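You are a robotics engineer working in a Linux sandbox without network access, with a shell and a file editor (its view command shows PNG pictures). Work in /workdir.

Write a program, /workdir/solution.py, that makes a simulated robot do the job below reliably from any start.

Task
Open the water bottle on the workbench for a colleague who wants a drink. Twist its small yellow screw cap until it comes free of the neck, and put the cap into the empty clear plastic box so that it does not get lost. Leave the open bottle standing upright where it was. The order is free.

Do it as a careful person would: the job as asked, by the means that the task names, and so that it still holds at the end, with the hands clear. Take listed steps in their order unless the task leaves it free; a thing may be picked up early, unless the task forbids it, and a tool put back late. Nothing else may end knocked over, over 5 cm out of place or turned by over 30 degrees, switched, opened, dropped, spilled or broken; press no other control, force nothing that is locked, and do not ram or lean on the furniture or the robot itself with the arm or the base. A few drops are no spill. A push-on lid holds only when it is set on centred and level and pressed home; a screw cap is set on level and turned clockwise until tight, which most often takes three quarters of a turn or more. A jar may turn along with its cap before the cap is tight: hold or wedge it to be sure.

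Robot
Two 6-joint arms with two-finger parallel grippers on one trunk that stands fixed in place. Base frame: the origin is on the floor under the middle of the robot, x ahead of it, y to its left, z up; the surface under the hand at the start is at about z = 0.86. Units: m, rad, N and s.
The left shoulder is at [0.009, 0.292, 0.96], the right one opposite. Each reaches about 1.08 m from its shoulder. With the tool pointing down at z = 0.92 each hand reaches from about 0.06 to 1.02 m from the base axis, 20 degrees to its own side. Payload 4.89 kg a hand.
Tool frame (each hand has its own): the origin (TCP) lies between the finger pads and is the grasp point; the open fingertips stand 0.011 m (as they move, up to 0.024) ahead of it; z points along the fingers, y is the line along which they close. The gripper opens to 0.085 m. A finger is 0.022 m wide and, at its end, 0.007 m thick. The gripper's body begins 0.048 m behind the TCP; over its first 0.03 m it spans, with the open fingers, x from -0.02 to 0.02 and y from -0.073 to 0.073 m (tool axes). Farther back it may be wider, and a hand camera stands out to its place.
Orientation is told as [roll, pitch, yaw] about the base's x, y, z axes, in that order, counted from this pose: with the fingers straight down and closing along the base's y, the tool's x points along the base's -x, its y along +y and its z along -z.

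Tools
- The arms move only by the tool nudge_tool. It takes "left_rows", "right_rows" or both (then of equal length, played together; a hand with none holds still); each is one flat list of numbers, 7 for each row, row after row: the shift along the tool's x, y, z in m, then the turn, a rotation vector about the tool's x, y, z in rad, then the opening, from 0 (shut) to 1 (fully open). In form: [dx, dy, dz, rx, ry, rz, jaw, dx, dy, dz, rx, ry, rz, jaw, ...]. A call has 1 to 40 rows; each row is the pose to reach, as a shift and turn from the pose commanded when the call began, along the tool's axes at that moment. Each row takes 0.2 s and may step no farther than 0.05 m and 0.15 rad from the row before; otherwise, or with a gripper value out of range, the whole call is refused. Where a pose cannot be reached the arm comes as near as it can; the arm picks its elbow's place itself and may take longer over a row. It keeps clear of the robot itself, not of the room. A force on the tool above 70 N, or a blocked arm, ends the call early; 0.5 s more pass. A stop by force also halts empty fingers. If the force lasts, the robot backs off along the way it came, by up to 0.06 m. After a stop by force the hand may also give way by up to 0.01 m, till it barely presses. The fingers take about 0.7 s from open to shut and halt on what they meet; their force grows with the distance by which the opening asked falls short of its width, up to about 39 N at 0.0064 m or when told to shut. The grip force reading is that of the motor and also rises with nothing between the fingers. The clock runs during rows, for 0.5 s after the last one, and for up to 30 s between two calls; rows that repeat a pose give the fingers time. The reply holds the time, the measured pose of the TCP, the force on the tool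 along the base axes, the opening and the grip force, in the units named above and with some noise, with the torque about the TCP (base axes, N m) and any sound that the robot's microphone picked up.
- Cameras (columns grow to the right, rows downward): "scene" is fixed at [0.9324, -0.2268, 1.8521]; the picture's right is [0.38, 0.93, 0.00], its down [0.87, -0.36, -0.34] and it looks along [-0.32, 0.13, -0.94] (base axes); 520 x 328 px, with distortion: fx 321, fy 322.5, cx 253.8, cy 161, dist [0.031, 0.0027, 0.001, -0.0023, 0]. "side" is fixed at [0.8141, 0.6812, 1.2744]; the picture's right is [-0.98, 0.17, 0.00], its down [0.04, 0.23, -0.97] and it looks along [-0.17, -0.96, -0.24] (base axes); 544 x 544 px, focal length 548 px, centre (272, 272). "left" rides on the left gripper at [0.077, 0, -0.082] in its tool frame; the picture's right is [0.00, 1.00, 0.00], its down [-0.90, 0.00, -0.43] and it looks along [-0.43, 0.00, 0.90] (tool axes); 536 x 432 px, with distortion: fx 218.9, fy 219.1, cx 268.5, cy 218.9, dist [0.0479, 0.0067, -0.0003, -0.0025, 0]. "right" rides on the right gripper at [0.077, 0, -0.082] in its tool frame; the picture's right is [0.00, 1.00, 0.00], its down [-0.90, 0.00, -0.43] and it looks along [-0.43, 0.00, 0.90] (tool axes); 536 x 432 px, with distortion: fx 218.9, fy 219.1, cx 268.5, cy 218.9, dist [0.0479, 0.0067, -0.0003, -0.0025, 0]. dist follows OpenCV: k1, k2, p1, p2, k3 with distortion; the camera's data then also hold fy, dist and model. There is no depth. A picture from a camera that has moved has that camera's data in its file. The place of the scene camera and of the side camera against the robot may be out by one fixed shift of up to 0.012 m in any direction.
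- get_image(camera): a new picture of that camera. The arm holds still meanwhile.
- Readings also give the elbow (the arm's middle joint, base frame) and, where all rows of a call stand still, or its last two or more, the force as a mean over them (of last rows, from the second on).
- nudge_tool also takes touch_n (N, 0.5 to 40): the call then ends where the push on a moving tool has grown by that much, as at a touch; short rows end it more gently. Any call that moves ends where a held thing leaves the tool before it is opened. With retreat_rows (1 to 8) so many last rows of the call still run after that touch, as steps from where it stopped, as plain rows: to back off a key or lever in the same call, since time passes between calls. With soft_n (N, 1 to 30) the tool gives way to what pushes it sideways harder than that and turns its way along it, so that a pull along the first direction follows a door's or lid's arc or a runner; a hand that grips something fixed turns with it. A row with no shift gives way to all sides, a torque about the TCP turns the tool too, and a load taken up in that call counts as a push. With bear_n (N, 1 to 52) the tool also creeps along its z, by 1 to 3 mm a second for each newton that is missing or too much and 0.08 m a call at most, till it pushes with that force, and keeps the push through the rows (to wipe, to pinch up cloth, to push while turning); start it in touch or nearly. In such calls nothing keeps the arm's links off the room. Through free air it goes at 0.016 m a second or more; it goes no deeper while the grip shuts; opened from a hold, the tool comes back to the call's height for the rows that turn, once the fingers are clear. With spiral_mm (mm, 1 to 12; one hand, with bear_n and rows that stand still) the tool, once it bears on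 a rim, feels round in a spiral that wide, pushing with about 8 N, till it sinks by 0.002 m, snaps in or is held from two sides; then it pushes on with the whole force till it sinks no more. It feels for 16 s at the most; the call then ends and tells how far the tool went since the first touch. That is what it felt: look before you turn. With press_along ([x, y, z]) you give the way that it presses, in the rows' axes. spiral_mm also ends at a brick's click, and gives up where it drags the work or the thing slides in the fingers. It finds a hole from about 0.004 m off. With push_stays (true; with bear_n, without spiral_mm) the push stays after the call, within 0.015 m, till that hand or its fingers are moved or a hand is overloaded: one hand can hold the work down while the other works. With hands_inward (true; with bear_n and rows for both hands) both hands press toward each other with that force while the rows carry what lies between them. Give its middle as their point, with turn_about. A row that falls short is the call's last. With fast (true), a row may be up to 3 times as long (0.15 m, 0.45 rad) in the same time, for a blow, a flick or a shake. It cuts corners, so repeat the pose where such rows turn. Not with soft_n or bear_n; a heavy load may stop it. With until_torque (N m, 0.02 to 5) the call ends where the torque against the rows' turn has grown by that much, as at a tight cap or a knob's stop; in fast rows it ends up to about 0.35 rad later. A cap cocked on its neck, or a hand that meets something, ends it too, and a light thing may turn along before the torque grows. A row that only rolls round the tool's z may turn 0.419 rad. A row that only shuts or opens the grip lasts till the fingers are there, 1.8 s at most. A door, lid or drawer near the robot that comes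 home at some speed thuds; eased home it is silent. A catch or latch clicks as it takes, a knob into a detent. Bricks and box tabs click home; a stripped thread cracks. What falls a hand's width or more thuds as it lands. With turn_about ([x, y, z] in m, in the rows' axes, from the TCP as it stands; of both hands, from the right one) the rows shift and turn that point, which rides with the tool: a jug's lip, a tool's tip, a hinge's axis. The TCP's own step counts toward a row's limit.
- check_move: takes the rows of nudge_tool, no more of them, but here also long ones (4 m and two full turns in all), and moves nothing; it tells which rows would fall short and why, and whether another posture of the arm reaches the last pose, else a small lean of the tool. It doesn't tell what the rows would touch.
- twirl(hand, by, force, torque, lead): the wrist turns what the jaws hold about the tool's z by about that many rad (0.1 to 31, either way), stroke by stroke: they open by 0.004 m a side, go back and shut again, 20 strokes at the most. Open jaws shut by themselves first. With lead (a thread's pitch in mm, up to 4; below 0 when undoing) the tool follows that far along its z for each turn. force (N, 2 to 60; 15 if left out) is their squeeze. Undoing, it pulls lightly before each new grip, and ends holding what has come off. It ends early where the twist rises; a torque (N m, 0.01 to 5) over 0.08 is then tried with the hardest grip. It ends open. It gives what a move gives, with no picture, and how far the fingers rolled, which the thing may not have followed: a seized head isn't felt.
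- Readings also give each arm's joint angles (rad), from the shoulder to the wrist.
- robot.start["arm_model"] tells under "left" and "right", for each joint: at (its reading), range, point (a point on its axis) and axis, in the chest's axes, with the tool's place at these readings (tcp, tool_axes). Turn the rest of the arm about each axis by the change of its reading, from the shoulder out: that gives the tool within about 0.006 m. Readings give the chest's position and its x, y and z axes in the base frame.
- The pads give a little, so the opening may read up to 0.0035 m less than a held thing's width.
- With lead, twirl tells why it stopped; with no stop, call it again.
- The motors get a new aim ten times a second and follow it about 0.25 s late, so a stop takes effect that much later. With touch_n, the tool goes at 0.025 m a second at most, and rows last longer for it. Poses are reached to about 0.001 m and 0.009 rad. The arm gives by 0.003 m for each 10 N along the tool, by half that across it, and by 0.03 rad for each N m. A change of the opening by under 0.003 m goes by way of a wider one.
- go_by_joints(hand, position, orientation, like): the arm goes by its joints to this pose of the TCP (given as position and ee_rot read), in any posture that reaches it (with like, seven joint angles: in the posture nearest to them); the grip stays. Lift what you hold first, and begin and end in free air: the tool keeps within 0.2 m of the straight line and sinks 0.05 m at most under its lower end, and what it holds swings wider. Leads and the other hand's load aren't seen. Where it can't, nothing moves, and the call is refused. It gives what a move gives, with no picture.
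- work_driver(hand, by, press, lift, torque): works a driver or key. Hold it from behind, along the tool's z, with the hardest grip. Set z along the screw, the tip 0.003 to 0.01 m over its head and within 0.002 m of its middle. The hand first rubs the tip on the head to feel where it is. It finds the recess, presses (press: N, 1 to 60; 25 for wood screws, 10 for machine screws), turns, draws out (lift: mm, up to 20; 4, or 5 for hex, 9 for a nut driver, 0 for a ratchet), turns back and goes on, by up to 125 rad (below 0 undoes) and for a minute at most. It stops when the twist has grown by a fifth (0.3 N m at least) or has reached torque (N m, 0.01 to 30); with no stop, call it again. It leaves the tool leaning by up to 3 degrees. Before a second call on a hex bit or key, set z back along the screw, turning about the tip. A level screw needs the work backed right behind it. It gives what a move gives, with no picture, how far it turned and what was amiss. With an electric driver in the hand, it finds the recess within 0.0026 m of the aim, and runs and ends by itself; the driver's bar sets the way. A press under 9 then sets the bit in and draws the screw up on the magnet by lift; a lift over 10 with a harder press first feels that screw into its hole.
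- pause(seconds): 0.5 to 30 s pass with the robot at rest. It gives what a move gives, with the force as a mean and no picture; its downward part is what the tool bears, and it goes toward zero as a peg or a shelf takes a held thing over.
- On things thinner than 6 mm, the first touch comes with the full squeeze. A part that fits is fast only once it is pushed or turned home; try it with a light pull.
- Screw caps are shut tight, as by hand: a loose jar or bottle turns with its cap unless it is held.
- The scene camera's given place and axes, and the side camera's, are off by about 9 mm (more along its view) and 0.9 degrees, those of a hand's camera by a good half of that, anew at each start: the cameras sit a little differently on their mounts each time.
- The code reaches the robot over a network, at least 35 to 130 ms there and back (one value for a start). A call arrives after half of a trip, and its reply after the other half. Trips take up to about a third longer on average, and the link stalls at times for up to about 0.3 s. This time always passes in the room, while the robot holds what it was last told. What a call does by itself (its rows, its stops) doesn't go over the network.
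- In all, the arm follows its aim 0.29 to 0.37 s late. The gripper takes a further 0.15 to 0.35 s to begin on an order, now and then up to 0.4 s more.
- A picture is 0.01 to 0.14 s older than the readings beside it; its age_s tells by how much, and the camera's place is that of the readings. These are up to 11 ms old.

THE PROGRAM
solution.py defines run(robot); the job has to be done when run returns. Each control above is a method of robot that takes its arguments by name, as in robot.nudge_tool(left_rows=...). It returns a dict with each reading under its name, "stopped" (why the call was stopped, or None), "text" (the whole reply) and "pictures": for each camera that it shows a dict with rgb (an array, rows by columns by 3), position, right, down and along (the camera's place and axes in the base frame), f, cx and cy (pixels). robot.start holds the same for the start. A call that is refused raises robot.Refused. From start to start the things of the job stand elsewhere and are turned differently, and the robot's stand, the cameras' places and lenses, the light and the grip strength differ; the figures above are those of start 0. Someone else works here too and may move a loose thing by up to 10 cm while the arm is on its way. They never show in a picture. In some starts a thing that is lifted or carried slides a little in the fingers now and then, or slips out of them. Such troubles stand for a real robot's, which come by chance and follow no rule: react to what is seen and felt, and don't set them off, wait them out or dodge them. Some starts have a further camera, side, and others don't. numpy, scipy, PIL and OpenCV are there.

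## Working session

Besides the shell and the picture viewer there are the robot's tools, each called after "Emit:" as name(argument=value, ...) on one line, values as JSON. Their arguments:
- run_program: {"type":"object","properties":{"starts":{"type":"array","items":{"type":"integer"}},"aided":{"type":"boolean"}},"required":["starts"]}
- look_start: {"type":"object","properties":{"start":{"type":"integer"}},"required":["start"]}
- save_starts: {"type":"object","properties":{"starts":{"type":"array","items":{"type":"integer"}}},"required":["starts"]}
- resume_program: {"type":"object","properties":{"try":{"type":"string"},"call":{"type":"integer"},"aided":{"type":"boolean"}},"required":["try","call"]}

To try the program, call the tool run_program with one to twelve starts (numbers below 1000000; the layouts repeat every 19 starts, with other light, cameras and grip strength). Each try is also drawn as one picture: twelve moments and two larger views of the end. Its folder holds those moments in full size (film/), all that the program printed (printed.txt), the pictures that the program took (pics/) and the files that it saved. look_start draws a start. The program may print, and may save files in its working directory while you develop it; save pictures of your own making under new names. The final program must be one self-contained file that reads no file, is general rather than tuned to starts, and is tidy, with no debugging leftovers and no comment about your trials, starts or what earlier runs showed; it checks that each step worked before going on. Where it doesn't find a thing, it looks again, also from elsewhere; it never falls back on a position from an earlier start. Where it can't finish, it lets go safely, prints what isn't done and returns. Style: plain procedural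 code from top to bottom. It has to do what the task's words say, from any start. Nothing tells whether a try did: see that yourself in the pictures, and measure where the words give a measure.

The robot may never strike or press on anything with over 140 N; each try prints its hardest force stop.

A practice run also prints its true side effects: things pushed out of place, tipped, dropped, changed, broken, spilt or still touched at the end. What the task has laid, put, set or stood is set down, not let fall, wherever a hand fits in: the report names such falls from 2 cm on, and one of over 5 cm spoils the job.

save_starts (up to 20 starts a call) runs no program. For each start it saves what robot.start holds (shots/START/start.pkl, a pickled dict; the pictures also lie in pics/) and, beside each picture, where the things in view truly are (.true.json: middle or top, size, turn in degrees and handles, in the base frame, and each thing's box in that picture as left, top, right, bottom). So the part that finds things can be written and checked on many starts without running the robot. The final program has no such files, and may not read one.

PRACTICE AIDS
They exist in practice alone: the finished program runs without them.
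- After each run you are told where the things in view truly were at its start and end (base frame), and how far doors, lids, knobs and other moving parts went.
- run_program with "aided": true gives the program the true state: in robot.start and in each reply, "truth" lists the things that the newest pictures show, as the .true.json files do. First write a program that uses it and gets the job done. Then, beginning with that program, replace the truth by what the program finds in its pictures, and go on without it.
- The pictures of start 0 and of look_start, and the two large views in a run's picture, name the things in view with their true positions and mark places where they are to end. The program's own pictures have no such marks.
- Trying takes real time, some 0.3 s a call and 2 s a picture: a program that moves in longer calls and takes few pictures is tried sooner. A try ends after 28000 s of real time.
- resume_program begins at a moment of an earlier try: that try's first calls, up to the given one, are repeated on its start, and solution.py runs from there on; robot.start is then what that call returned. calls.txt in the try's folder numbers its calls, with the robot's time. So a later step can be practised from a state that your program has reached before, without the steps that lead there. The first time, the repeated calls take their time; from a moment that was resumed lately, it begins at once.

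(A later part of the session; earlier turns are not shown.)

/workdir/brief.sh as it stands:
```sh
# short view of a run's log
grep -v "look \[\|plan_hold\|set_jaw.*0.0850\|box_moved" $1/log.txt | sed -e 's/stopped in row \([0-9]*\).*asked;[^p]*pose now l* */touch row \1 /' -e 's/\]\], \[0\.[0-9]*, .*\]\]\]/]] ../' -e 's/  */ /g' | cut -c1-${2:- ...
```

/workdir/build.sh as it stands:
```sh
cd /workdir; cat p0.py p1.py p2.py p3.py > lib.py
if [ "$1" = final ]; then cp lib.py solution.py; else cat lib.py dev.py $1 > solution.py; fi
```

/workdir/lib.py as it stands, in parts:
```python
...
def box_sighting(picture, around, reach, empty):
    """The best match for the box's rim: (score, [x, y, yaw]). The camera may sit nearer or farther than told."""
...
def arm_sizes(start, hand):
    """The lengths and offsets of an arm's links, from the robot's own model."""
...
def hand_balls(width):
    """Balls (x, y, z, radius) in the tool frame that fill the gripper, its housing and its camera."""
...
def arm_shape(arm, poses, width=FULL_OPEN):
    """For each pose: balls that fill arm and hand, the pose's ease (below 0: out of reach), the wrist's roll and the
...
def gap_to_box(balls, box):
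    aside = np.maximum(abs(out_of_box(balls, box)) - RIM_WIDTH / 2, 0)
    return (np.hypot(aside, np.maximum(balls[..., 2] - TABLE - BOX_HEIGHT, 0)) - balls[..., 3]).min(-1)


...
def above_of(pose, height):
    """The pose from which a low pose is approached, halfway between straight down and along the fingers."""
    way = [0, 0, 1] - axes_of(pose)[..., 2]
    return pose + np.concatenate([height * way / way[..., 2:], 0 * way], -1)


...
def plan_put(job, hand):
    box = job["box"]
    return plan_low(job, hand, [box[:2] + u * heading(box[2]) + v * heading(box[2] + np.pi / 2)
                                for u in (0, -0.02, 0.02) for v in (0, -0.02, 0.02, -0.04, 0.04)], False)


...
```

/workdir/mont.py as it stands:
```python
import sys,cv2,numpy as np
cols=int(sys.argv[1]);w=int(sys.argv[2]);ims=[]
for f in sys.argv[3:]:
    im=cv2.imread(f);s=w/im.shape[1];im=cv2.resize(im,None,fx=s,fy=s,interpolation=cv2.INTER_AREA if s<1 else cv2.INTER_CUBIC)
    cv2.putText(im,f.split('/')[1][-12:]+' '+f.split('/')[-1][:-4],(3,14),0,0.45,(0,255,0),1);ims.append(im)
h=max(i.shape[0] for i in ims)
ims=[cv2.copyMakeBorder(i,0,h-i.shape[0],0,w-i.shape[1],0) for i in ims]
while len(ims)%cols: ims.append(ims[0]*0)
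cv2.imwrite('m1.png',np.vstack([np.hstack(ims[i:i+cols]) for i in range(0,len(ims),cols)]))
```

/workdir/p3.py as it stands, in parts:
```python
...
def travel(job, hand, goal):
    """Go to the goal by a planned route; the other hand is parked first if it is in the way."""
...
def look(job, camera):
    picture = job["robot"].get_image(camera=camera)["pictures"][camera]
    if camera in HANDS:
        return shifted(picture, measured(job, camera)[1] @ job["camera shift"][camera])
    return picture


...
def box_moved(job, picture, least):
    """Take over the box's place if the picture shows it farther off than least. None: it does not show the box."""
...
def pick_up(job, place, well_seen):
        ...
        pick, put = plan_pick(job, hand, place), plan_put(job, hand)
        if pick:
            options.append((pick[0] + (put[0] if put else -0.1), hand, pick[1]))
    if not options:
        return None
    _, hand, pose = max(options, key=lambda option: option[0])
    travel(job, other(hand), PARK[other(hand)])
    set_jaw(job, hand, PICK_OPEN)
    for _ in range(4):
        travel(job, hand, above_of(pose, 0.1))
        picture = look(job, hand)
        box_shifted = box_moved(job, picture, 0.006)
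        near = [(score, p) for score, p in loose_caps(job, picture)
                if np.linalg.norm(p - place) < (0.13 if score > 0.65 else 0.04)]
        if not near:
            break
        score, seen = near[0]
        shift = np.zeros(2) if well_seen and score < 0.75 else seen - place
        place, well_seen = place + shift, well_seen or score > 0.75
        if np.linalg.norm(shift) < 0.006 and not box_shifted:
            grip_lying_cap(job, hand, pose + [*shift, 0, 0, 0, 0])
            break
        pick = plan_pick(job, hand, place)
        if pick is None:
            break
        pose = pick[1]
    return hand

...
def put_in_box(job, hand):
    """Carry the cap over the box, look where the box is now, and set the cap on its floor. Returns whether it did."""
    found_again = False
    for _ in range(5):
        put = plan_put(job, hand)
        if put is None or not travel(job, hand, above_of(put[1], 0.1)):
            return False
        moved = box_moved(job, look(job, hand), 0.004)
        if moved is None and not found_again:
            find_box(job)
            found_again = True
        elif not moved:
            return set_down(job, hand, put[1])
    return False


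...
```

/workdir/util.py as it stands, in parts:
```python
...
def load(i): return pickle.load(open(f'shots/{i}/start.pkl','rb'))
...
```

View /workdir/runs/018_start52001/film.png

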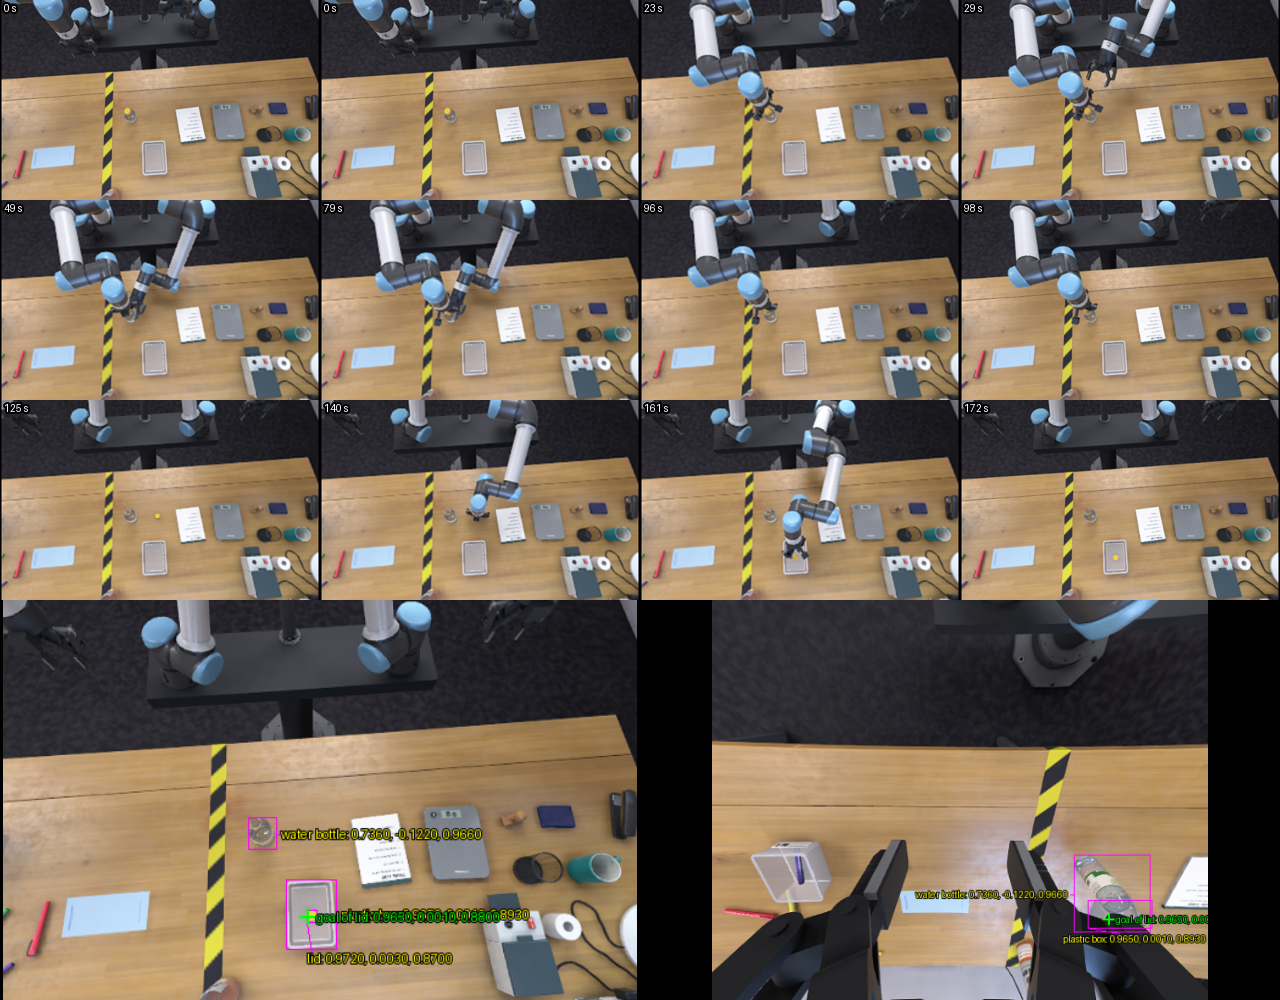

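Emit:
run_program(starts=[52001,100,105,110,4711,113])

```text
start 52001: the program ran to its end; ended at 170 s after 69 calls; force stops 0; side effects: none; picture: runs/019_start52001/film.png
truly, at the start (base frame, m): water bottle middle [0.736, -0.122, 0.966], turned -114.0 degrees; lid middle [0.736, -0.122, 1.07], turned -114.0 degrees; plastic box middle [0.969, -0.004, 0.893], turned -91.0 degrees
truly, at the end (base frame, m): water bottle middle [0.736, -0.122, 0.966], turned -114.0 degrees; lid middle [0.972, 0.004, 0.87], turned 164.0 degrees; plastic box middle [0.965, 0.002, 0.893], turned -91.0 degrees
truly, parts that move: spray trigger turns from 0 (shut) to 17 (open) degrees: -0 at the start, -0 to -0 on the way, -0 at the end
Done: the bottle stands open and its cap lies in the box.

start 100: the program ran to its end; ended at 120 s after 53 calls; force stops 0; side effects: none; picture: runs/019_start100/film.png
truly, at the start (base frame, m): water bottle middle [0.598, -0.128, 0.966], turned 22.0 degrees; lid middle [0.598, -0.128, 1.07], turned 22.0 degrees; plastic box middle [0.935, 0.03, 0.893], turned -81.0 degrees
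truly, at the end (base frame, m): water bottle middle [0.599, -0.129, 0.966], turned 22.0 degrees; lid middle [0.963, 0.027, 0.87], turned 3.0 degrees; plastic box middle [0.934, 0.029, 0.893], turned -81.0 degrees
truly, parts that move: spray trigger turns from 0 (shut) to 17 (open) degrees: -0 at the start, -0 to -0 on the way, -0 at the end
Done: the bottle stands open and its cap lies in the box.

start 105: the program ran to its end; ended at 124 s after 54 calls; force stops 0; side effects: none; picture: runs/019_start105/film.png
truly, at the start (base frame, m): water bottle middle [0.644, 0.044, 0.966], turned 147.0 degrees; lid middle [0.644, 0.044, 1.07], turned 147.0 degrees; plastic box middle [0.917, -0.151, 0.893], turned 38.0 degrees
truly, at the end (base frame, m): water bottle middle [0.645, 0.044, 0.966], turned 147.0 degrees; lid middle [0.919, -0.151, 0.87], turned -41.0 degrees; plastic box middle [0.917, -0.151, 0.893], turned 38.0 degrees
truly, parts that move: kitchen scale tare button slides from 0 (shut) to 2 (open) mm: -0 at the start, -0 to -0 on the way, -0 at the end
Done: the bottle stands open and its cap lies in the box.

start 110: the program ran to its end; ended at 139 s after 65 calls; force stops 0; side effects: none; picture: runs/019_start110/film.png
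truly, at the start (base frame, m): water bottle middle [0.547, -0.081, 0.966], turned 19.0 degrees; lid middle [0.547, -0.081, 1.07], turned 19.0 degrees; plastic box middle [0.887, -0.04, 0.893], turned -124.0 degrees
truly, at the end (base frame, m): water bottle middle [0.548, -0.081, 0.966], turned 19.0 degrees; lid middle [0.878, -0.056, 0.87], turned -46.0 degrees; plastic box middle [0.887, -0.04, 0.893], turned -124.0 degrees
truly, parts that move: spray trigger turns from 0 (shut) to 17 (open) degrees: -0 at the start, -0 to -0 on the way, -0 at the end
Done: the bottle stands open and its cap lies in the box.

start 4711: the program ran to its end; ended at 136 s after 56 calls; force stops 0; side effects: none; picture: runs/019_start4711/film.png
truly, at the start (base frame, m): water bottle middle [0.508, 0.195, 0.966], turned -4.0 degrees; lid middle [0.508, 0.195, 1.07], turned -4.0 degrees; plastic box middle [0.987, 0.091, 0.893], turned -176.0 degrees
truly, at the end (base frame, m): water bottle middle [0.509, 0.194, 0.966], turned -5.0 degrees; lid middle [0.99, 0.092, 0.87], turned 13.0 degrees; plastic box middle [0.987, 0.091, 0.893], turned -176.0 degrees
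truly, parts that move: kitchen scale tare button slides from 0 (shut) to 2 (open) mm: -0 at the start, -0 to -0 on the way, -0 at the end; spray trigger turns from 0 (shut) to 17 (open) degrees: -0 at the start, -0 to -0 on the way, -0 at the end
Done: the bottle stands open and its cap lies in the box.

start 113: the program ran to its end; ended at 137 s after 57 calls; force stops 0; side effects: none; picture: runs/019_start113/film.png
truly, at the start (base frame, m): water bottle middle [0.508, 0.195, 0.966], turned -4.0 degrees; lid middle [0.508, 0.195, 1.07], turned -4.0 degrees; plastic box middle [0.987, 0.091, 0.893], turned -176.0 degrees
truly, at the end (base frame, m): water bottle middle [0.508, 0.195, 0.966], turned -4.0 degrees; lid middle [0.993, 0.092, 0.87], turned 19.0 degrees; plastic box middle [0.987, 0.091, 0.893], turned -176.0 degrees
truly, parts that move: kitchen scale tare button slides from 0 (shut) to 2 (open) mm: -0 at the start, -0 to -0 on the way, -0 at the end; spray trigger turns from 0 (shut) to 17 (open) degrees: -0 at the start, -0 to -0 on the way, -0 at the end
Done: the bottle stands open and its cap lies in the box.
```

```bash
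cd /workdir && for s in 52001 100 105 110; do echo == $s; grep -v "look \[\|plan_hold" runs/019_start$s/log.txt | sed -n '/leave_bottle ->/,$p' | sed -e 's/stopped in row \([0-9]*\).*asked;[^p]*pose now l* */touch row \1 /' -e 's/  */ /g' | cut -c1-170 | tail -26; done; tail -42 runs/018_start4711/calls.txt | tr '\n' ';'
```

```text
== 52001
== 100
== 105
== 110
39 89.7 s get_image;40 92.1 s nudge_tool;41 93.3 s nudge_tool;42 98.3 s nudge_tool;43 99.5 s nudge_tool;44 99.6 s get_image;45 107.0 s nudge_tool;46 108.8 s nudge_tool;47 109.0 s get_image;48 111.5 s nudge_tool;49 113.7 s nudge_tool;50 113.8 s get_image;51 115.1 s nudge_tool;52 120.5 s nudge_tool;53 121.7 s nudge_tool;54 123.5 s nudge_tool;55 125.8 s nudge_tool;56 126.0 s get_image;57 131.4 s nudge_tool;58 133.2 s nudge_tool;59 133.3 s get_image;60 135.8 s nudge_tool;61 139.0 s nudge_tool;62 139.1 s get_image;63 140.4 s nudge_tool;64 145.8 s nudge_tool;65 147.0 s nudge_tool;66 148.5 s nudge_tool;67 150.9 s nudge_tool;68 151.1 s get_image;69 159.8 s nudge_tool;70 159.9 s get_image;71 161.9 s nudge_tool;72 162.0 s get_image;73 167.3 s nudge_tool;74 168.7 s nudge_tool;75 171.1 s nudge_tool;76 171.2 s get_image;77 172.7 s nudge_tool;78 174.1 s nudge_tool;79 180.9 s nudge_tool;80 182.1 s nudge_tool;
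```

```bash
cd /workdir && ls runs/017_start105/pics/*.png | tr '\n' ' '; python3 mont.py 4 400 runs/017_start105/pics/048_*.png runs/017_start105/pics/050_*.png runs/017_start105/pics/052_*.png runs/017_start105/pics/054_*.png runs/017_start105/pics/056_*.png runs/017_start105/pics/057_*.png runs/017_start105/pics/059_*.png runs/017_start105/pics/078_*.png
```

```text
runs/017_start105/pics/000_left.png runs/017_start105/pics/000_right.png runs/017_start105/pics/000_scene.png runs/017_start105/pics/000_side.png runs/017_start105/pics/001_scene.png runs/017_start105/pics/002_scene.png runs/017_start105/pics/008_right.png runs/017_start105/pics/010_right.png runs/017_start105/pics/013_right.png runs/017_start105/pics/015_right.png runs/017_start105/pics/018_right.png runs/017_start105/pics/020_left.png runs/017_start105/pics/021_scene.png runs/017_start105/pics/022_right.png runs/017_start105/pics/025_right.png runs/017_start105/pics/028_right.png runs/017_start105/pics/031_right.png runs/017_start105/pics/050_left.png runs/017_start105/pics/057_scene.png runs/017_start105/pics/061_right.png runs/017_start105/pics/063_right.png runs/017_start105/pics/065_right.png runs/017_start105/pics/068_right.png runs/017_start105/pics/070_right.png runs/017_start105/pics/071_scene.png runs/017_start105/pics/073_right.png runs/017_start105/pics/075_right.png runs/017_start105/pics/077_right.png runs/017_start105/pics/080_right.png runs/017_start105/pics/082_right.png runs/017_start105/pics/083_scene.png runs/017_start105/pics/085_right.png runs/017_start105/pics/087_right.png runs/017_start105/pics/089_right.png runs/017_start105/pics/092_right.png runs/017_start105/pics/094_right.png runs/017_start105/pics/099_right.png [ WARN:0@0.018] global loadsave.cpp:275 findDecoder imread_('runs/017_start105/pics/048_*.png'):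 can't open/read file: check file path/integrity
Traceback (most recent call last):
  File "/workdir/mont.py", line 4, in <module>
    im=cv2.imread(f);s=w/im.shape[1];im=cv2.resize(im,None,fx=s,fy=s,interpolation=cv2.INTER_AREA if s<1 else cv2.INTER_CUBIC)
                         ^^^^^^^^
AttributeError: 'NoneType' object has no attribute 'shape'
```

View /workdir/m1.png

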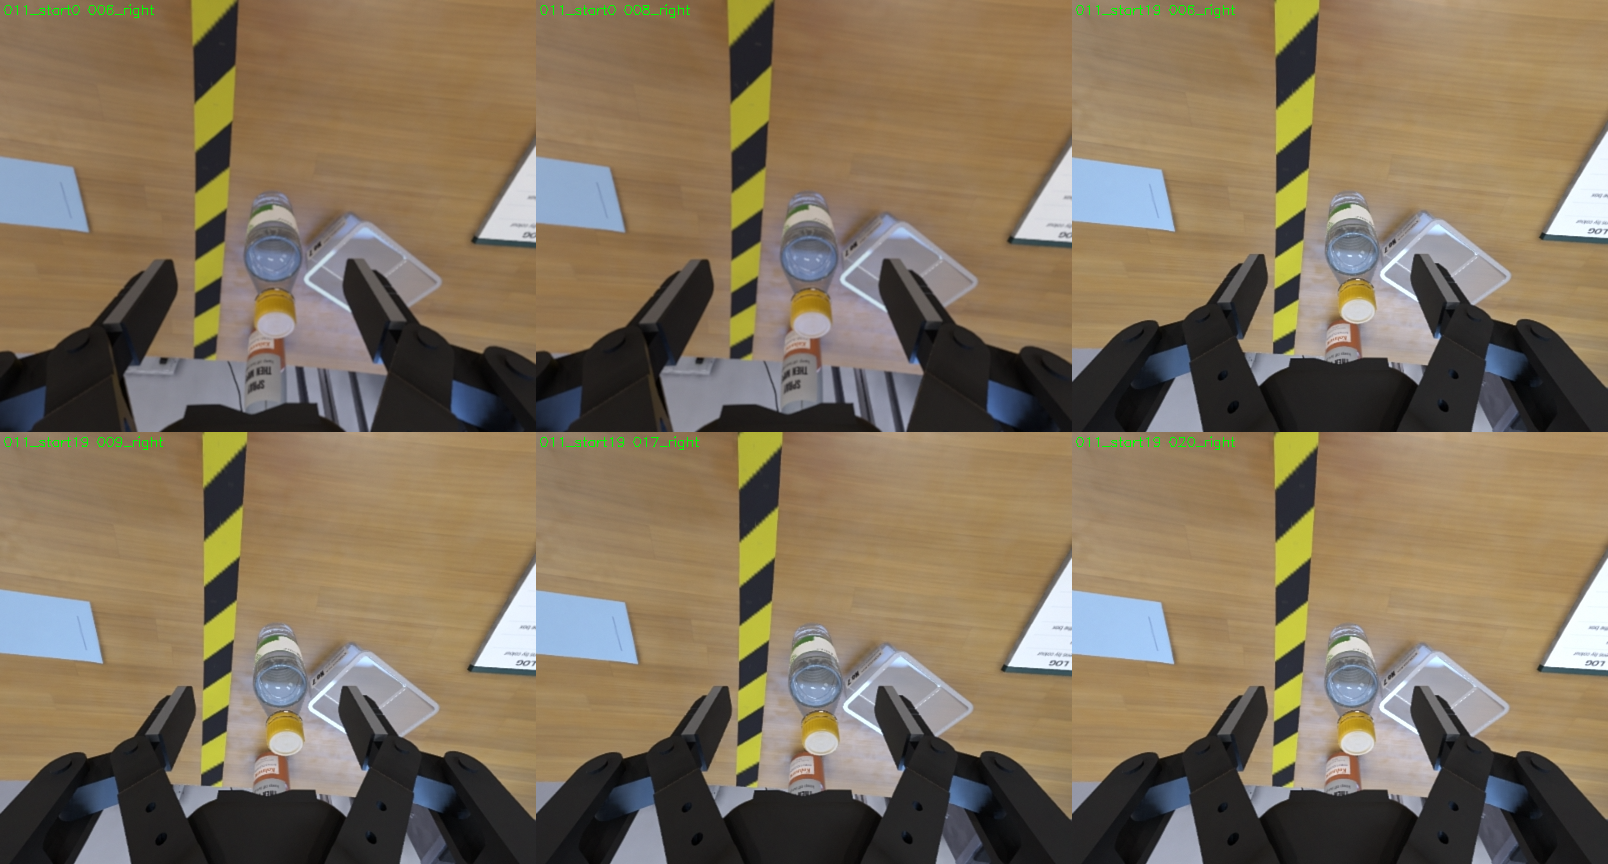

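```bash
cd /workdir && for s in 52001 100 105 110; do echo == $s; grep -v "look \[\|plan_hold" runs/019_start$s/log.txt | sed -e 's/stopped in row \([0-9]*\).*asked;[^p]*pose now l* */touch row \1 /' -e 's/  */ /g' | sed -n '/leave_bottle ->/,$p' | grep -v "box_moved" | cut -c1-160 | sed '/let_go/,$d' | tail -30; done
python3 - <<'EOF'
import numpy as np, lib, util, glob
np.set_printoptions(precision=4,suppress=True)
for n in "061 063 065 068 070 073 075 077 080 082 085 087 089 092 094".split():
    p=util.pic(f'runs/017_start105/pics/{n}_right.png')
    print(n, p['position'], lib.box_sighting(p,np.array([0.917,-0.151]),0.15,False))
EOF
python3 mont.py 3 500 runs/017_start105/pics/06[1358]_right.png runs/017_start105/pics/070_right.png runs/017_start105/pics/094_right.png
```

```text
== 52001
t=117.5 box_sighting -> [0.1842, [0.8497 0.0661 0.0262]] 
t=117.5 find_loose_cap -> [[0.7269 0.0255], True] 
> pick_up [[0.7269 0.0255], True]
t=124.5 move [right] -> None pos [0.3799, -0.4987, 1.272] F [-0.1, -0.4, 0.0] open 0.0447
t=125.6 move [right] -> None pos [0.38, -0.4999, 1.2699] F [-0.5, 0.8, 0.4] open 0.0447
t=127.2 set_jaw [left, 0.0580] -> 0.0580 pos [0.3804, 0.5009, 1.2694] F [0.6, 0.5, 0.3] open 0.058
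t=131.9 move [left] -> None pos [0.7281, 0.025, 0.9856] F [0.1, 0.8, 0.1] open 0.058
t=131.9 box_sighting -> [0.3786, [ 0.8377 -0.0061 1.6755]] 
t=131.9 cap_sightings -> [[0.9734, [0.7256 0.0256]], [0.4837, [ 1.0318 -0.2665]], [0.3767, [ 0.7374 -0.2566]]] 
> grip_lying_cap [left, [ 0.7256 0.0256 0.886 0. 0. -0.2726]]
t=133.3 move [left] -> None pos [0.7249, 0.0262, 0.9861] F [0.4, -0.8, 0.6] open 0.058
t=138.7 move [left] {'touch_n': 4} -> touch row 24 pos [0.7246, 0.0255, 0.8792] F [-0.6, 0.0, 1.1] open 0.058
t=139.8 move [left] -> None pos [0.7258, 0.0252, 0.8849] F [0.0, -0.2, 0.2] open 0.058
t=141.9 set_jaw [left, 0] -> 0.0311 pos [0.7258, 0.0252, 0.8849] F [0.1, -0.2, 0.5] open 0.0311
t=144.2 move [left] -> None pos [0.7251, 0.026, 0.9854] F [-0.3, -0.1, -0.2] open 0.0311
t=144.2 grip_lying_cap -> None 
t=144.2 pick_up -> left 
t=144.2 box_sighting -> [1.0000, [0.9569 0.0083 1.5184]] 
> put_in_box [left]
t=151.9 move [left] -> None pos [0.9438, 0.0005, 0.9891] F [0.9, 0.2, -0.1] open 0.0311
t=151.9 box_sighting -> [0.8466, [0.9714 0.0001 1.5708]] 
t=157.2 move [left] {'touch_n': 4} -> touch row 22 pos [0.9656, 0.0003, 0.8939] F [0.0, -0.5, 2.0] open 0.0311
t=158.9 set_jaw [left, 0.0440] -> 0.0441 pos [0.9655, 0.0003, 0.8941] F [0.5, -0.4, 0.6] open 0.0441
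t=161.2 move [left] -> None pos [0.9439, -0.0, 0.9896] F [-0.6, -1.1, -0.3] open 0.0441
t=161.2 set_down -> True 
t=161.2 put_in_box -> True 
> find_loose_cap [left, []]
t=161.2 cap_sightings -> [[0.9472, [0.9733 0.0054]]] 
t=161.2 box_sighting -> [0.8736, [0.9672 0.0063 1.5708]] 
t=161.2 find_loose_cap -> [[0.9733 0.0054], True] 
== 100
t=89.3 leave_bottle -> True 
t=94.3 move [right] -> None pos [0.3821, -0.4997, 1.2684] F [0.3, -0.2, 0.0] open 0.0851
t=95.5 move [right] -> None pos [0.3801, -0.5008, 1.2706] F [0.1, -0.5, -0.3] open 0.0851
t=95.5 box_sighting -> [1.0000, [0.9509 0.0259 1.7191]] 
> put_in_box [left]
t=100.3 move [left] -> None pos [0.9276, 0.0214, 0.9899] F [-0.3, -0.4, -0.1] open 0.0311
t=100.3 box_sighting -> [0.7844, [0.9404 0.026 1.7191]] 
t=102.3 move [left] -> None pos [0.938, 0.0366, 0.9893] F [-0.1, 0.5, -0.2] open 0.0311
t=102.3 box_sighting -> [0.7612, [0.94 0.0281 1.7453]] 
t=107.5 move [left] {'touch_n': 4} -> touch row 22 pos [0.9543, 0.0315, 0.8929] F [0.7, -0.1, 1.4] open 0.0311
t=108.8 set_jaw [left, 0.0440] -> 0.0444 pos [0.9542, 0.0315, 0.8929] F [-0.2, -0.1, 0.4] open 0.0444
t=111.2 move [left] -> None pos [0.9373, 0.0368, 0.9896] F [0.8, -0.3, 0.3] open 0.0444
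t=111.2 set_down -> True 
t=111.2 put_in_box -> True 
> find_loose_cap [left, []]
t=111.2 cap_sightings -> [[0.8711, [0.9629 0.0278]]] 
t=111.2 box_sighting -> [0.7772, [0.938 0.0277 1.7453]] 
t=111.2 find_loose_cap -> [[0.9629 0.0278], True] 
== 105
t=94.2 leave_bottle -> True 
t=98.6 move [left] -> None pos [0.3817, 0.4996, 1.2691] F [0.3, 0.0, 0.2] open 0.0852
t=98.6 box_sighting -> [1.0000, [ 0.9187 -0.1568 0.6458]] 
> put_in_box [right]
t=105.5 move [right] -> None pos [0.9116, -0.155, 0.9856] F [-0.2, 0.1, 0.5] open 0.0316
t=105.5 box_sighting -> [0.7802, [ 0.916 -0.1504 0.6894]] 
t=110.7 move [right] {'touch_n': 4} -> touch row 23 pos [0.9173, -0.1512, 0.889] F [1.6, -0.3, 1.5] open 0.0316
t=112.1 set_jaw [right, 0.0440] -> 0.0442 pos [0.9173, -0.1512, 0.8891] F [0.4, 0.0, 0.0] open 0.0442
t=114.5 move [right] -> None pos [0.9124, -0.1555, 0.9864] F [-0.4, -0.2, -0.7] open 0.0442
t=114.5 set_down -> True 
t=114.5 put_in_box -> True 
> find_loose_cap [right, []]
t=114.5 cap_sightings -> [[0.9651, [ 0.9185 -0.15 ]], [0.3434, [ 1.0814 -0.2366]]] 
t=114.5 box_sighting -> [0.8204, [ 0.9146 -0.1519 0.672 ]] 
t=114.5 find_loose_cap -> [[ 0.9185 -0.15 ], True] 
== 110
t=102.1 cap_sightings -> [[0.9193, [ 0.7529 -0.0597]]] 
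t=102.1 box_sighting -> [0.8997, [ 0.8942 -0.0427 0.9599]] 
t=102.1 find_loose_cap -> [[ 0.7529 -0.0597], True] 
> pick_up [[ 0.7529 -0.0597], True]
t=103.7 set_jaw [right, 0.0580] -> 0.0582 pos [0.7954, -0.0554, 1.0315] F [0.4, -1.2, -0.1] open 0.0582
t=107.1 move [right] -> None pos [0.7519, -0.0596, 0.9857] F [0.2, -0.4, -0.4] open 0.0582
t=107.1 box_sighting -> [0.2885, [ 0.8418 -0.0052 2.4609]] 
t=107.1 cap_sightings -> [[0.9300, [ 0.7552 -0.058 ]], [0.3524, [ 0.9999 -0.287 ]]] 
> grip_lying_cap [right, [ 0.7552 -0.058 0.886 0. 0. 0.2178]]
t=108.4 move [right] -> None pos [0.7557, -0.0586, 0.9858] F [0.4, 0.0, 0.1] open 0.0582
t=113.8 move [right] {'touch_n': 4} -> touch row 24 pos [0.7562, -0.0591, 0.8795] F [-0.6, -0.1, 1.0] open 0.0589
t=114.9 move [right] -> None pos [0.7559, -0.0572, 0.8844] F [0.4, -0.6, 0.6] open 0.0589
t=116.5 set_jaw [right, 0] -> 0.0314 pos [0.7558, -0.0573, 0.8844] F [-1.7, -0.4, 0.6] open 0.0314
t=118.8 move [right] -> None pos [0.7539, -0.0589, 0.9853] F [-0.5, -0.4, -0.8] open 0.0314
t=118.8 grip_lying_cap -> None 
t=118.8 pick_up -> right 
t=118.8 box_sighting -> [0.8002, [ 0.8984 -0.0331 0.9599]] 
> put_in_box [right]
t=122.0 move [right] -> None pos [0.8808, -0.0648, 0.9868] F [-0.4, -0.1, 0.2] open 0.0314
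t=122.0 box_sighting -> [0.7201, [ 0.8879 -0.0409 0.9599]] 
t=122.0 box_sighting -> [0.7162, [ 0.8864 -0.0395 0.9861]] 
t=127.5 move [right] {'touch_n': 4} -> touch row 23 pos [0.8762, -0.0582, 0.8897] F [-0.5, 0.7, 0.9] open 0.0314
t=128.8 set_jaw [right, 0.0440] -> 0.0443 pos [0.8762, -0.0582, 0.8897] F [-0.6, -0.4, 0.1] open 0.0443
t=131.2 move [right] -> None pos [0.8746, -0.0635, 0.9876] F [0.3, 1.1, -0.1] open 0.0443
t=131.2 set_down -> True 
t=131.2 put_in_box -> True 
> find_loose_cap [right, []]
t=131.2 cap_sightings -> [[0.9601, [ 0.8766 -0.0557]]] 
t=131.2 box_sighting -> [0.7625, [ 0.8879 -0.0409 0.9599]] 
t=131.2 find_loose_cap -> [[ 0.8766 -0.0557], True] 
061 [ 0.8341 -0.1805  1.0627] (np.float32(0.7902074), array([ 0.917 , -0.151 ,  0.6458]))
063 [ 0.8316 -0.2058  1.0687] (np.float32(0.8050136), array([ 0.9202, -0.1484,  0.672 ]))
065 [ 0.832  -0.1795  1.0622] (np.float32(0.78195137), array([ 0.9158, -0.1494,  0.6458]))
068 [ 0.8326 -0.2066  1.0674] (np.float32(0.8032203), array([ 0.9202, -0.1484,  0.672 ]))
070 [ 0.8317 -0.1784  1.0621] (np.float32(0.7790096), array([ 0.917 , -0.151 ,  0.6458]))
073 [ 0.8342 -0.2087  1.0688] (np.float32(0.81122285), array([ 0.9186, -0.1497,  0.6981]))
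075 [ 0.832  -0.1772  1.061 ] (np.float32(0.7784936), array([ 0.917 , -0.151 ,  0.6458]))
077 [ 0.8322 -0.2071  1.0675] (np.float32(0.7993734), array([ 0.9173, -0.148 ,  0.672 ]))
080 [ 0.83   -0.1776  1.0615] (np.float32(0.77450794), array([ 0.917, -0.151,  0.672]))
082 [ 0.833  -0.2077  1.0693] (np.float32(0.8043676), array([ 0.9186, -0.1497,  0.6981]))
085 [ 0.8328 -0.1799  1.0629] (np.float32(0.7925683), array([ 0.917, -0.151,  0.672]))
087 [ 0.8326 -0.2053  1.0689] (np.float32(0.8042377), array([ 0.9185, -0.1496,  0.672 ]))
089 [ 0.8316 -0.1791  1.0621] (np.float32(0.78062654), array([ 0.9158, -0.1494,  0.6458]))
092 [ 0.8336 -0.2071  1.0672] (np.float32(0.80648357), array([ 0.9173, -0.148 ,  0.672 ]))
094 [ 0.8314 -0.1799  1.0601] (np.float32(0.76136965), array([ 0.9186, -0.1497,  0.6894]))
```

View /workdir/m1.png

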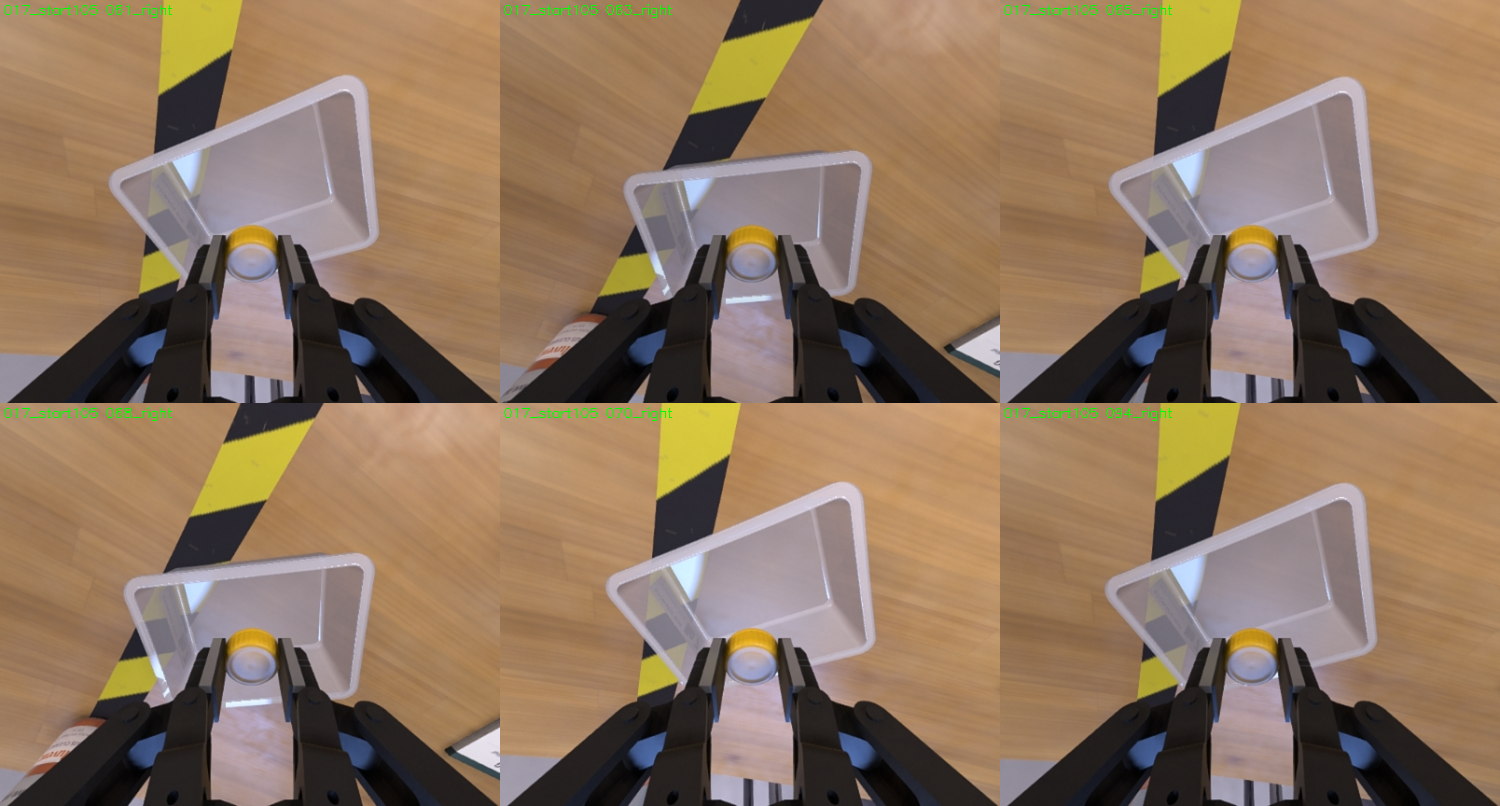

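```bash
cd /workdir && python3 - <<'EOF'
import numpy as np, lib, util, pickle, glob, json
np.set_printoptions(precision=4,suppress=True,linewidth=200)
for run,lay,hand,est,true,bottle in [("019_start52001",17,"left",[0.9714,0.0001,1.5708],[0.969,-0.004,np.radians(-91.5)],[0.736,-0.122]),("019_start100",5,"left",[0.9404,0.026,1.7191],[0.935,0.03,np.radians(-81)],[0.598,-0.128])]:
    st=pickle.load(open(f'shots/{lay}/start.pkl','rb'))
    job={"arms":{h:lib.arm_sizes(st,h) for h in lib.HANDS},"bottle":np.array(bottle),"box":np.array(est),"now":st}
    m,pose=lib.plan_put(job,hand)
    print(run,m,pose,np.degrees(np.linalg.norm(pose[3:5])))
    for h in (0.1,0.06,0.03,0,-0.004):
        balls=lib.arm_shape(job["arms"][hand],lib.above_of(pose,h),lib.RELEASE_OPEN)[0]
        g=[lib.gap_to_box(balls[:,k:k+1],np.array(true))[0] for k in range(balls.shape[1])]
        print(h, lib.gap_to_box(balls,np.array(est)), lib.gap_to_box(balls,np.array(true)), np.argmin(g)-balls.shape[1], balls[0,np.argmin(g)])
print(lib.hand_balls(0.044))
EOF
ls runs/019_start52001/pics/*left.png | tail -3; ls runs/019_start52001/film; python3 mont.py 2 700 $(ls runs/019_start52001/pics/*left.png | tail -2) $(ls runs/019_start100/pics/*left.png | tail -2)
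```

```text
019_start52001 0.004438788934424459 [ 0.9657 -0.0151  0.8902  0.3342 -0.2805  2.1862] 25.0
0.1 [0.0542] [0.0562] -16 [ 0.9332 -0.0181  0.9776  0.011 ]
0.06 [0.025] [0.0282] -16 [ 0.9399 -0.0238  0.9376  0.011 ]
0.03 [0.0172] [0.02] -14 [ 0.9233 -0.0263  0.9379  0.016 ]
0 [0.0062] [0.0075] -12 [ 0.8998 -0.0293  0.9459  0.015 ]
-0.004 [0.0028] [0.0044] -12 [ 0.9005 -0.0298  0.9419  0.015 ]
019_start100 0.014330521536839757 [ 0.9546  0.031   0.8898  0.328  -0.1194  2.1973] 20.0
0.1 [0.0579] [0.0599] -16 [0.9228 0.0214 0.9748 0.011 ]
0.06 [0.0333] [0.0373] -9 [0.9668 0.0477 0.944  0.011 ]
0.03 [0.0229] [0.0271] -7 [0.9707 0.0577 0.9494 0.016 ]
0 [0.0152] [0.0172] -10 [0.8947 0.0661 0.9607 0.021 ]
-0.004 [0.0119] [0.0138] -10 [0.8954 0.0658 0.9567 0.021 ]
[[ 0.     0.024  0.011  0.011]
 [ 0.     0.026 -0.004  0.011]
 [ 0.     0.037 -0.024  0.016]
 [ 0.     0.046 -0.046  0.015]
 [ 0.     0.055 -0.068  0.015]
 [ 0.     0.015 -0.065  0.022]
 [-0.04   0.012 -0.09   0.021]
 [ 0.    -0.024  0.011  0.011]
 [ 0.    -0.026 -0.004  0.011]
 [ 0.    -0.037 -0.024  0.016]
 [ 0.    -0.046 -0.046  0.015]
 [ 0.    -0.055 -0.068  0.015]
 [ 0.    -0.015 -0.065  0.022]
 [-0.04  -0.012 -0.09   0.021]
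 [ 0.083  0.    -0.091  0.022]
 [ 0.052  0.    -0.105  0.012]]
runs/019_start52001/pics/070_left.png
runs/019_start52001/pics/079_left.png
runs/019_start52001/pics/085_left.png
00_0s.png
01_0s.png
02_23s.png
03_29s.png
04_49s.png
05_79s.png
06_96s.png
07_98s.png
08_124s.png
09_140s.png
10_161s.png
11_170s.png
```

View /workdir/m1.png

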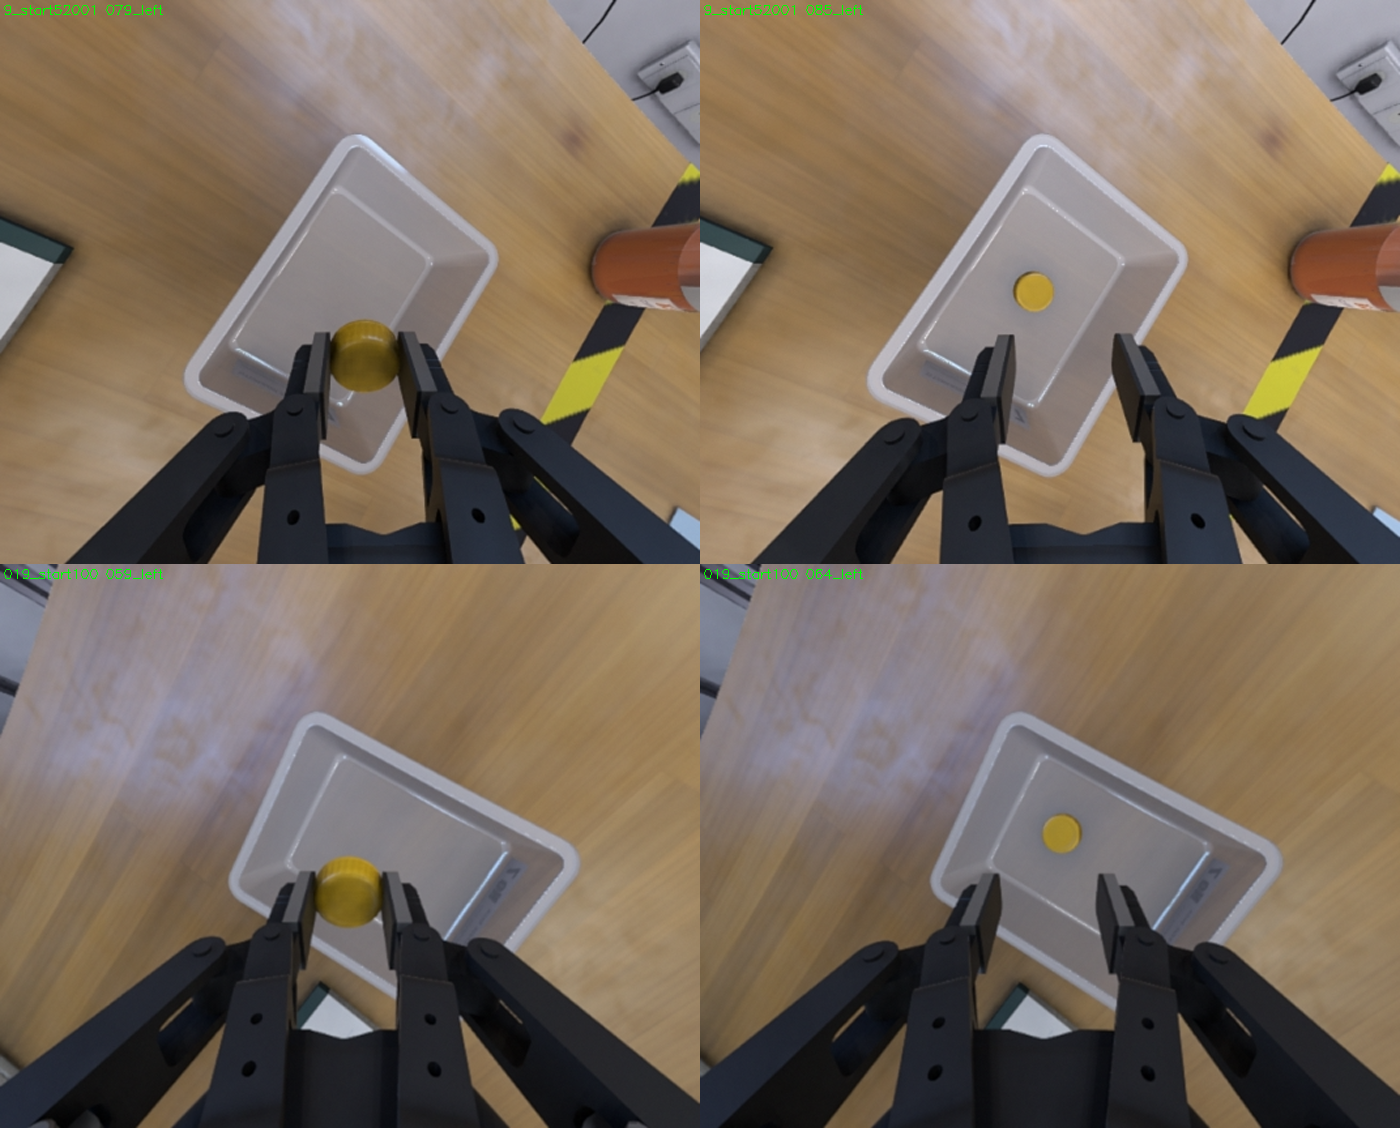

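```bash
cd /workdir && python3 - <<'EOF'
def edit(path, pairs):
    s=open(path).read()
    for a,b in pairs:
        assert s.count(a)==1,(path,a,s.count(a))
        s=s.replace(a,b)
    open(path,'w').write(s)
edit('p3.py',[
('''    for _ in range(5):
        put = plan_put(job, hand)
''','''    for tolerance in (0.004, 0.007, 0.01, 0.013, 0.016):
        put = plan_put(job, hand)
'''),
('''        moved = box_moved(job, look(job, hand), 0.004)
''','''        moved = box_moved(job, look(job, hand), tolerance)
'''),
('''    for _ in range(4):
        travel(job, hand, above_of(pose, 0.1))
''','''    for tolerance in (0.006, 0.009, 0.012, 0.015):
        travel(job, hand, above_of(pose, 0.1))
'''),
('''box_moved(job, picture, 0.006)''','''box_moved(job, picture, tolerance)'''),
('''        if np.linalg.norm(shift) < 0.006 and not box_shifted:''','''        if np.linalg.norm(shift) < tolerance and not box_shifted:'''),
])
EOF
sh build.sh; sed -n '/^def pick_up/,$p' p3.py
```

```text
def pick_up(job, place, well_seen):
    """Try to pick up the cap that lies about here, with the hand that can best bring it to the box.
    Returns that hand, or None if neither can get there."""
    options = []
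    for hand in HANDS:
        pick, put = plan_pick(job, hand, place), plan_put(job, hand)
        if pick:
            options.append((pick[0] + (put[0] if put else -0.1), hand, pick[1]))
    if not options:
        return None
    _, hand, pose = max(options, key=lambda option: option[0])
    travel(job, other(hand), PARK[other(hand)])
    set_jaw(job, hand, PICK_OPEN)
    for tolerance in (0.006, 0.009, 0.012, 0.015):
        travel(job, hand, above_of(pose, 0.1))
        picture = look(job, hand)
        box_shifted = box_moved(job, picture, tolerance)
        near = [(score, p) for score, p in loose_caps(job, picture)
                if np.linalg.norm(p - place) < (0.13 if score > 0.65 else 0.04)]
        if not near:
            break
        score, seen = near[0]
        shift = np.zeros(2) if well_seen and score < 0.75 else seen - place
        place, well_seen = place + shift, well_seen or score > 0.75
        if np.linalg.norm(shift) < tolerance and not box_shifted:
            grip_lying_cap(job, hand, pose + [*shift, 0, 0, 0, 0])
            break
        pick = plan_pick(job, hand, place)
        if pick is None:
            break
        pose = pick[1]
    return hand


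def lay_aside(job, hand):
    """Set the cap down on a bare spot of the bench that both hands reach."""
    for spot in bare_spots(job)[:60]:
        plans = [plan_pick(job, h, spot) for h in (hand, other(hand))]
        if all(plan and plan[0] > 0.02 for plan in plans):
            if travel(job, hand, above_of(plans[0][1], 0.1)):
                set_down(job, hand, plans[0][1])
            return


def put_in_box(job, hand):
    """Carry the cap over the box, look where the box is now, and set the cap on its floor. Returns whether it did."""
    found_again = False
    for tolerance in (0.004, 0.007, 0.01, 0.013, 0.016):
        put = plan_put(job, hand)
        if put is None or not travel(job, hand, above_of(put[1], 0.1)):
            return False
        moved = box_moved(job, look(job, hand), tolerance)
        if moved is None and not found_again:
            find_box(job)
            found_again = True
        elif not moved:
            return set_down(job, hand, put[1])
    return False


def in_box(job, place):
    return out_of_box(place, job["box"]) < -0.01


def find_loose_cap(job, hand, missed):
    """Where the cap lies and whether it was seen well, or None. Places outside the box at which two tries have failed
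    are passed over."""
    if job["jaws"][hand] == 0:
        set_jaw(job, hand, PICK_OPEN)
    for picture in chain([look(job, hand)], views(job)):
        close_by = picture["position"][2] < TABLE + 0.4
        for score, place in loose_caps(job, picture):
            if score > 0.62 and (in_box(job, place) or sum(np.linalg.norm(place - p) < 0.02 for p in missed) < 2):
                box_moved(job, picture, 0.004 if close_by else 0.04)
                return place, close_by and score > 0.75
    return None


def open_bottle(job):
    """Hold the bottle, take its cap off and let the bottle go. Returns the hand that took the cap."""
    twister = hold_bottle(job)
    unscrew(job, twister)
    job["cap off"] = True
    job["bottle stands"] = leave_bottle(job)
    travel(job, other(twister), PARK[other(twister)])
    return twister


def stow_cap(job, hand):
    """Get the cap into the box: hand it over by the bench if the other hand has more room, fetch it if it slips."""
    set_in, missed = False, []
    for _ in range(20):
        if holds_cap(job, hand):
            box_moved(job, look(job, "scene"), 0.04)
            own, others = plan_put(job, hand), plan_put(job, other(hand))
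            if not own and not others:
                raise Trouble("the box is out of reach")
            if others and (not own or own[0] < min(0.01, others[0] - 0.004)):
                lay_aside(job, hand)
            set_in, missed = holds_cap(job, hand) and put_in_box(job, hand), []
            continue
        sighting = find_loose_cap(job, hand, missed)
        if sighting is None:
            print("The cap is not seen on the bench; it may have fallen back onto the neck.")
            hand = open_bottle(job)
            continue
        if in_box(job, sighting[0]) and (set_in or len(missed) > 1):
            return
        hand, set_in = pick_up(job, *sighting) or hand, False
        missed.append(sighting[0])
    raise Trouble("the cap could not be brought into the box")


def let_go(job):
    """Leave everything at rest and the hands clear."""
    for hand in HANDS:
        if hand != job["holder"] and not (job["cap off"] and holds_cap(job, hand)):
            set_jaw(job, hand, PICK_OPEN)
    if job["holder"]:
        leave_bottle(job)
    for hand in HANDS:
        if holds_cap(job, hand):
            travel(job, other(hand), PARK[other(hand)])
            lay_aside(job, hand)
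    for hand in HANDS:
        travel(job, hand, PARK[hand])


def run(robot):
    job = {"robot": robot, "now": robot.start, "arms": {hand: arm_sizes(robot.start, hand) for hand in HANDS},
           "jaws": {hand: FULL_OPEN for hand in HANDS}, "camera shift": {hand: np.zeros(3) for hand in HANDS},
           "bottle": None, "bottle shift": np.zeros(2), "box": None,
           "holder": None, "cap off": False, "bottle stands": False}
    try:
        find_bottle(job)
        find_box(job)
        stow_cap(job, open_bottle(job))
        if job["bottle stands"]:
            print("Done: the bottle stands open and its cap lies in the box.")
        else:
            print("Not done: the cap lies in the box, but the bottle was not seen standing in its place.")
    except (Trouble, robot.Refused) as trouble:
        state = "the cap is off but" if job["cap off"] else "the bottle is not open and the cap is"
        print(f"Not done: {state} not in the box ({trouble}).")
    try:
        let_go(job)
    except (Trouble, robot.Refused) as trouble:
        print(f"The hands could not be moved aside: {trouble}")
```

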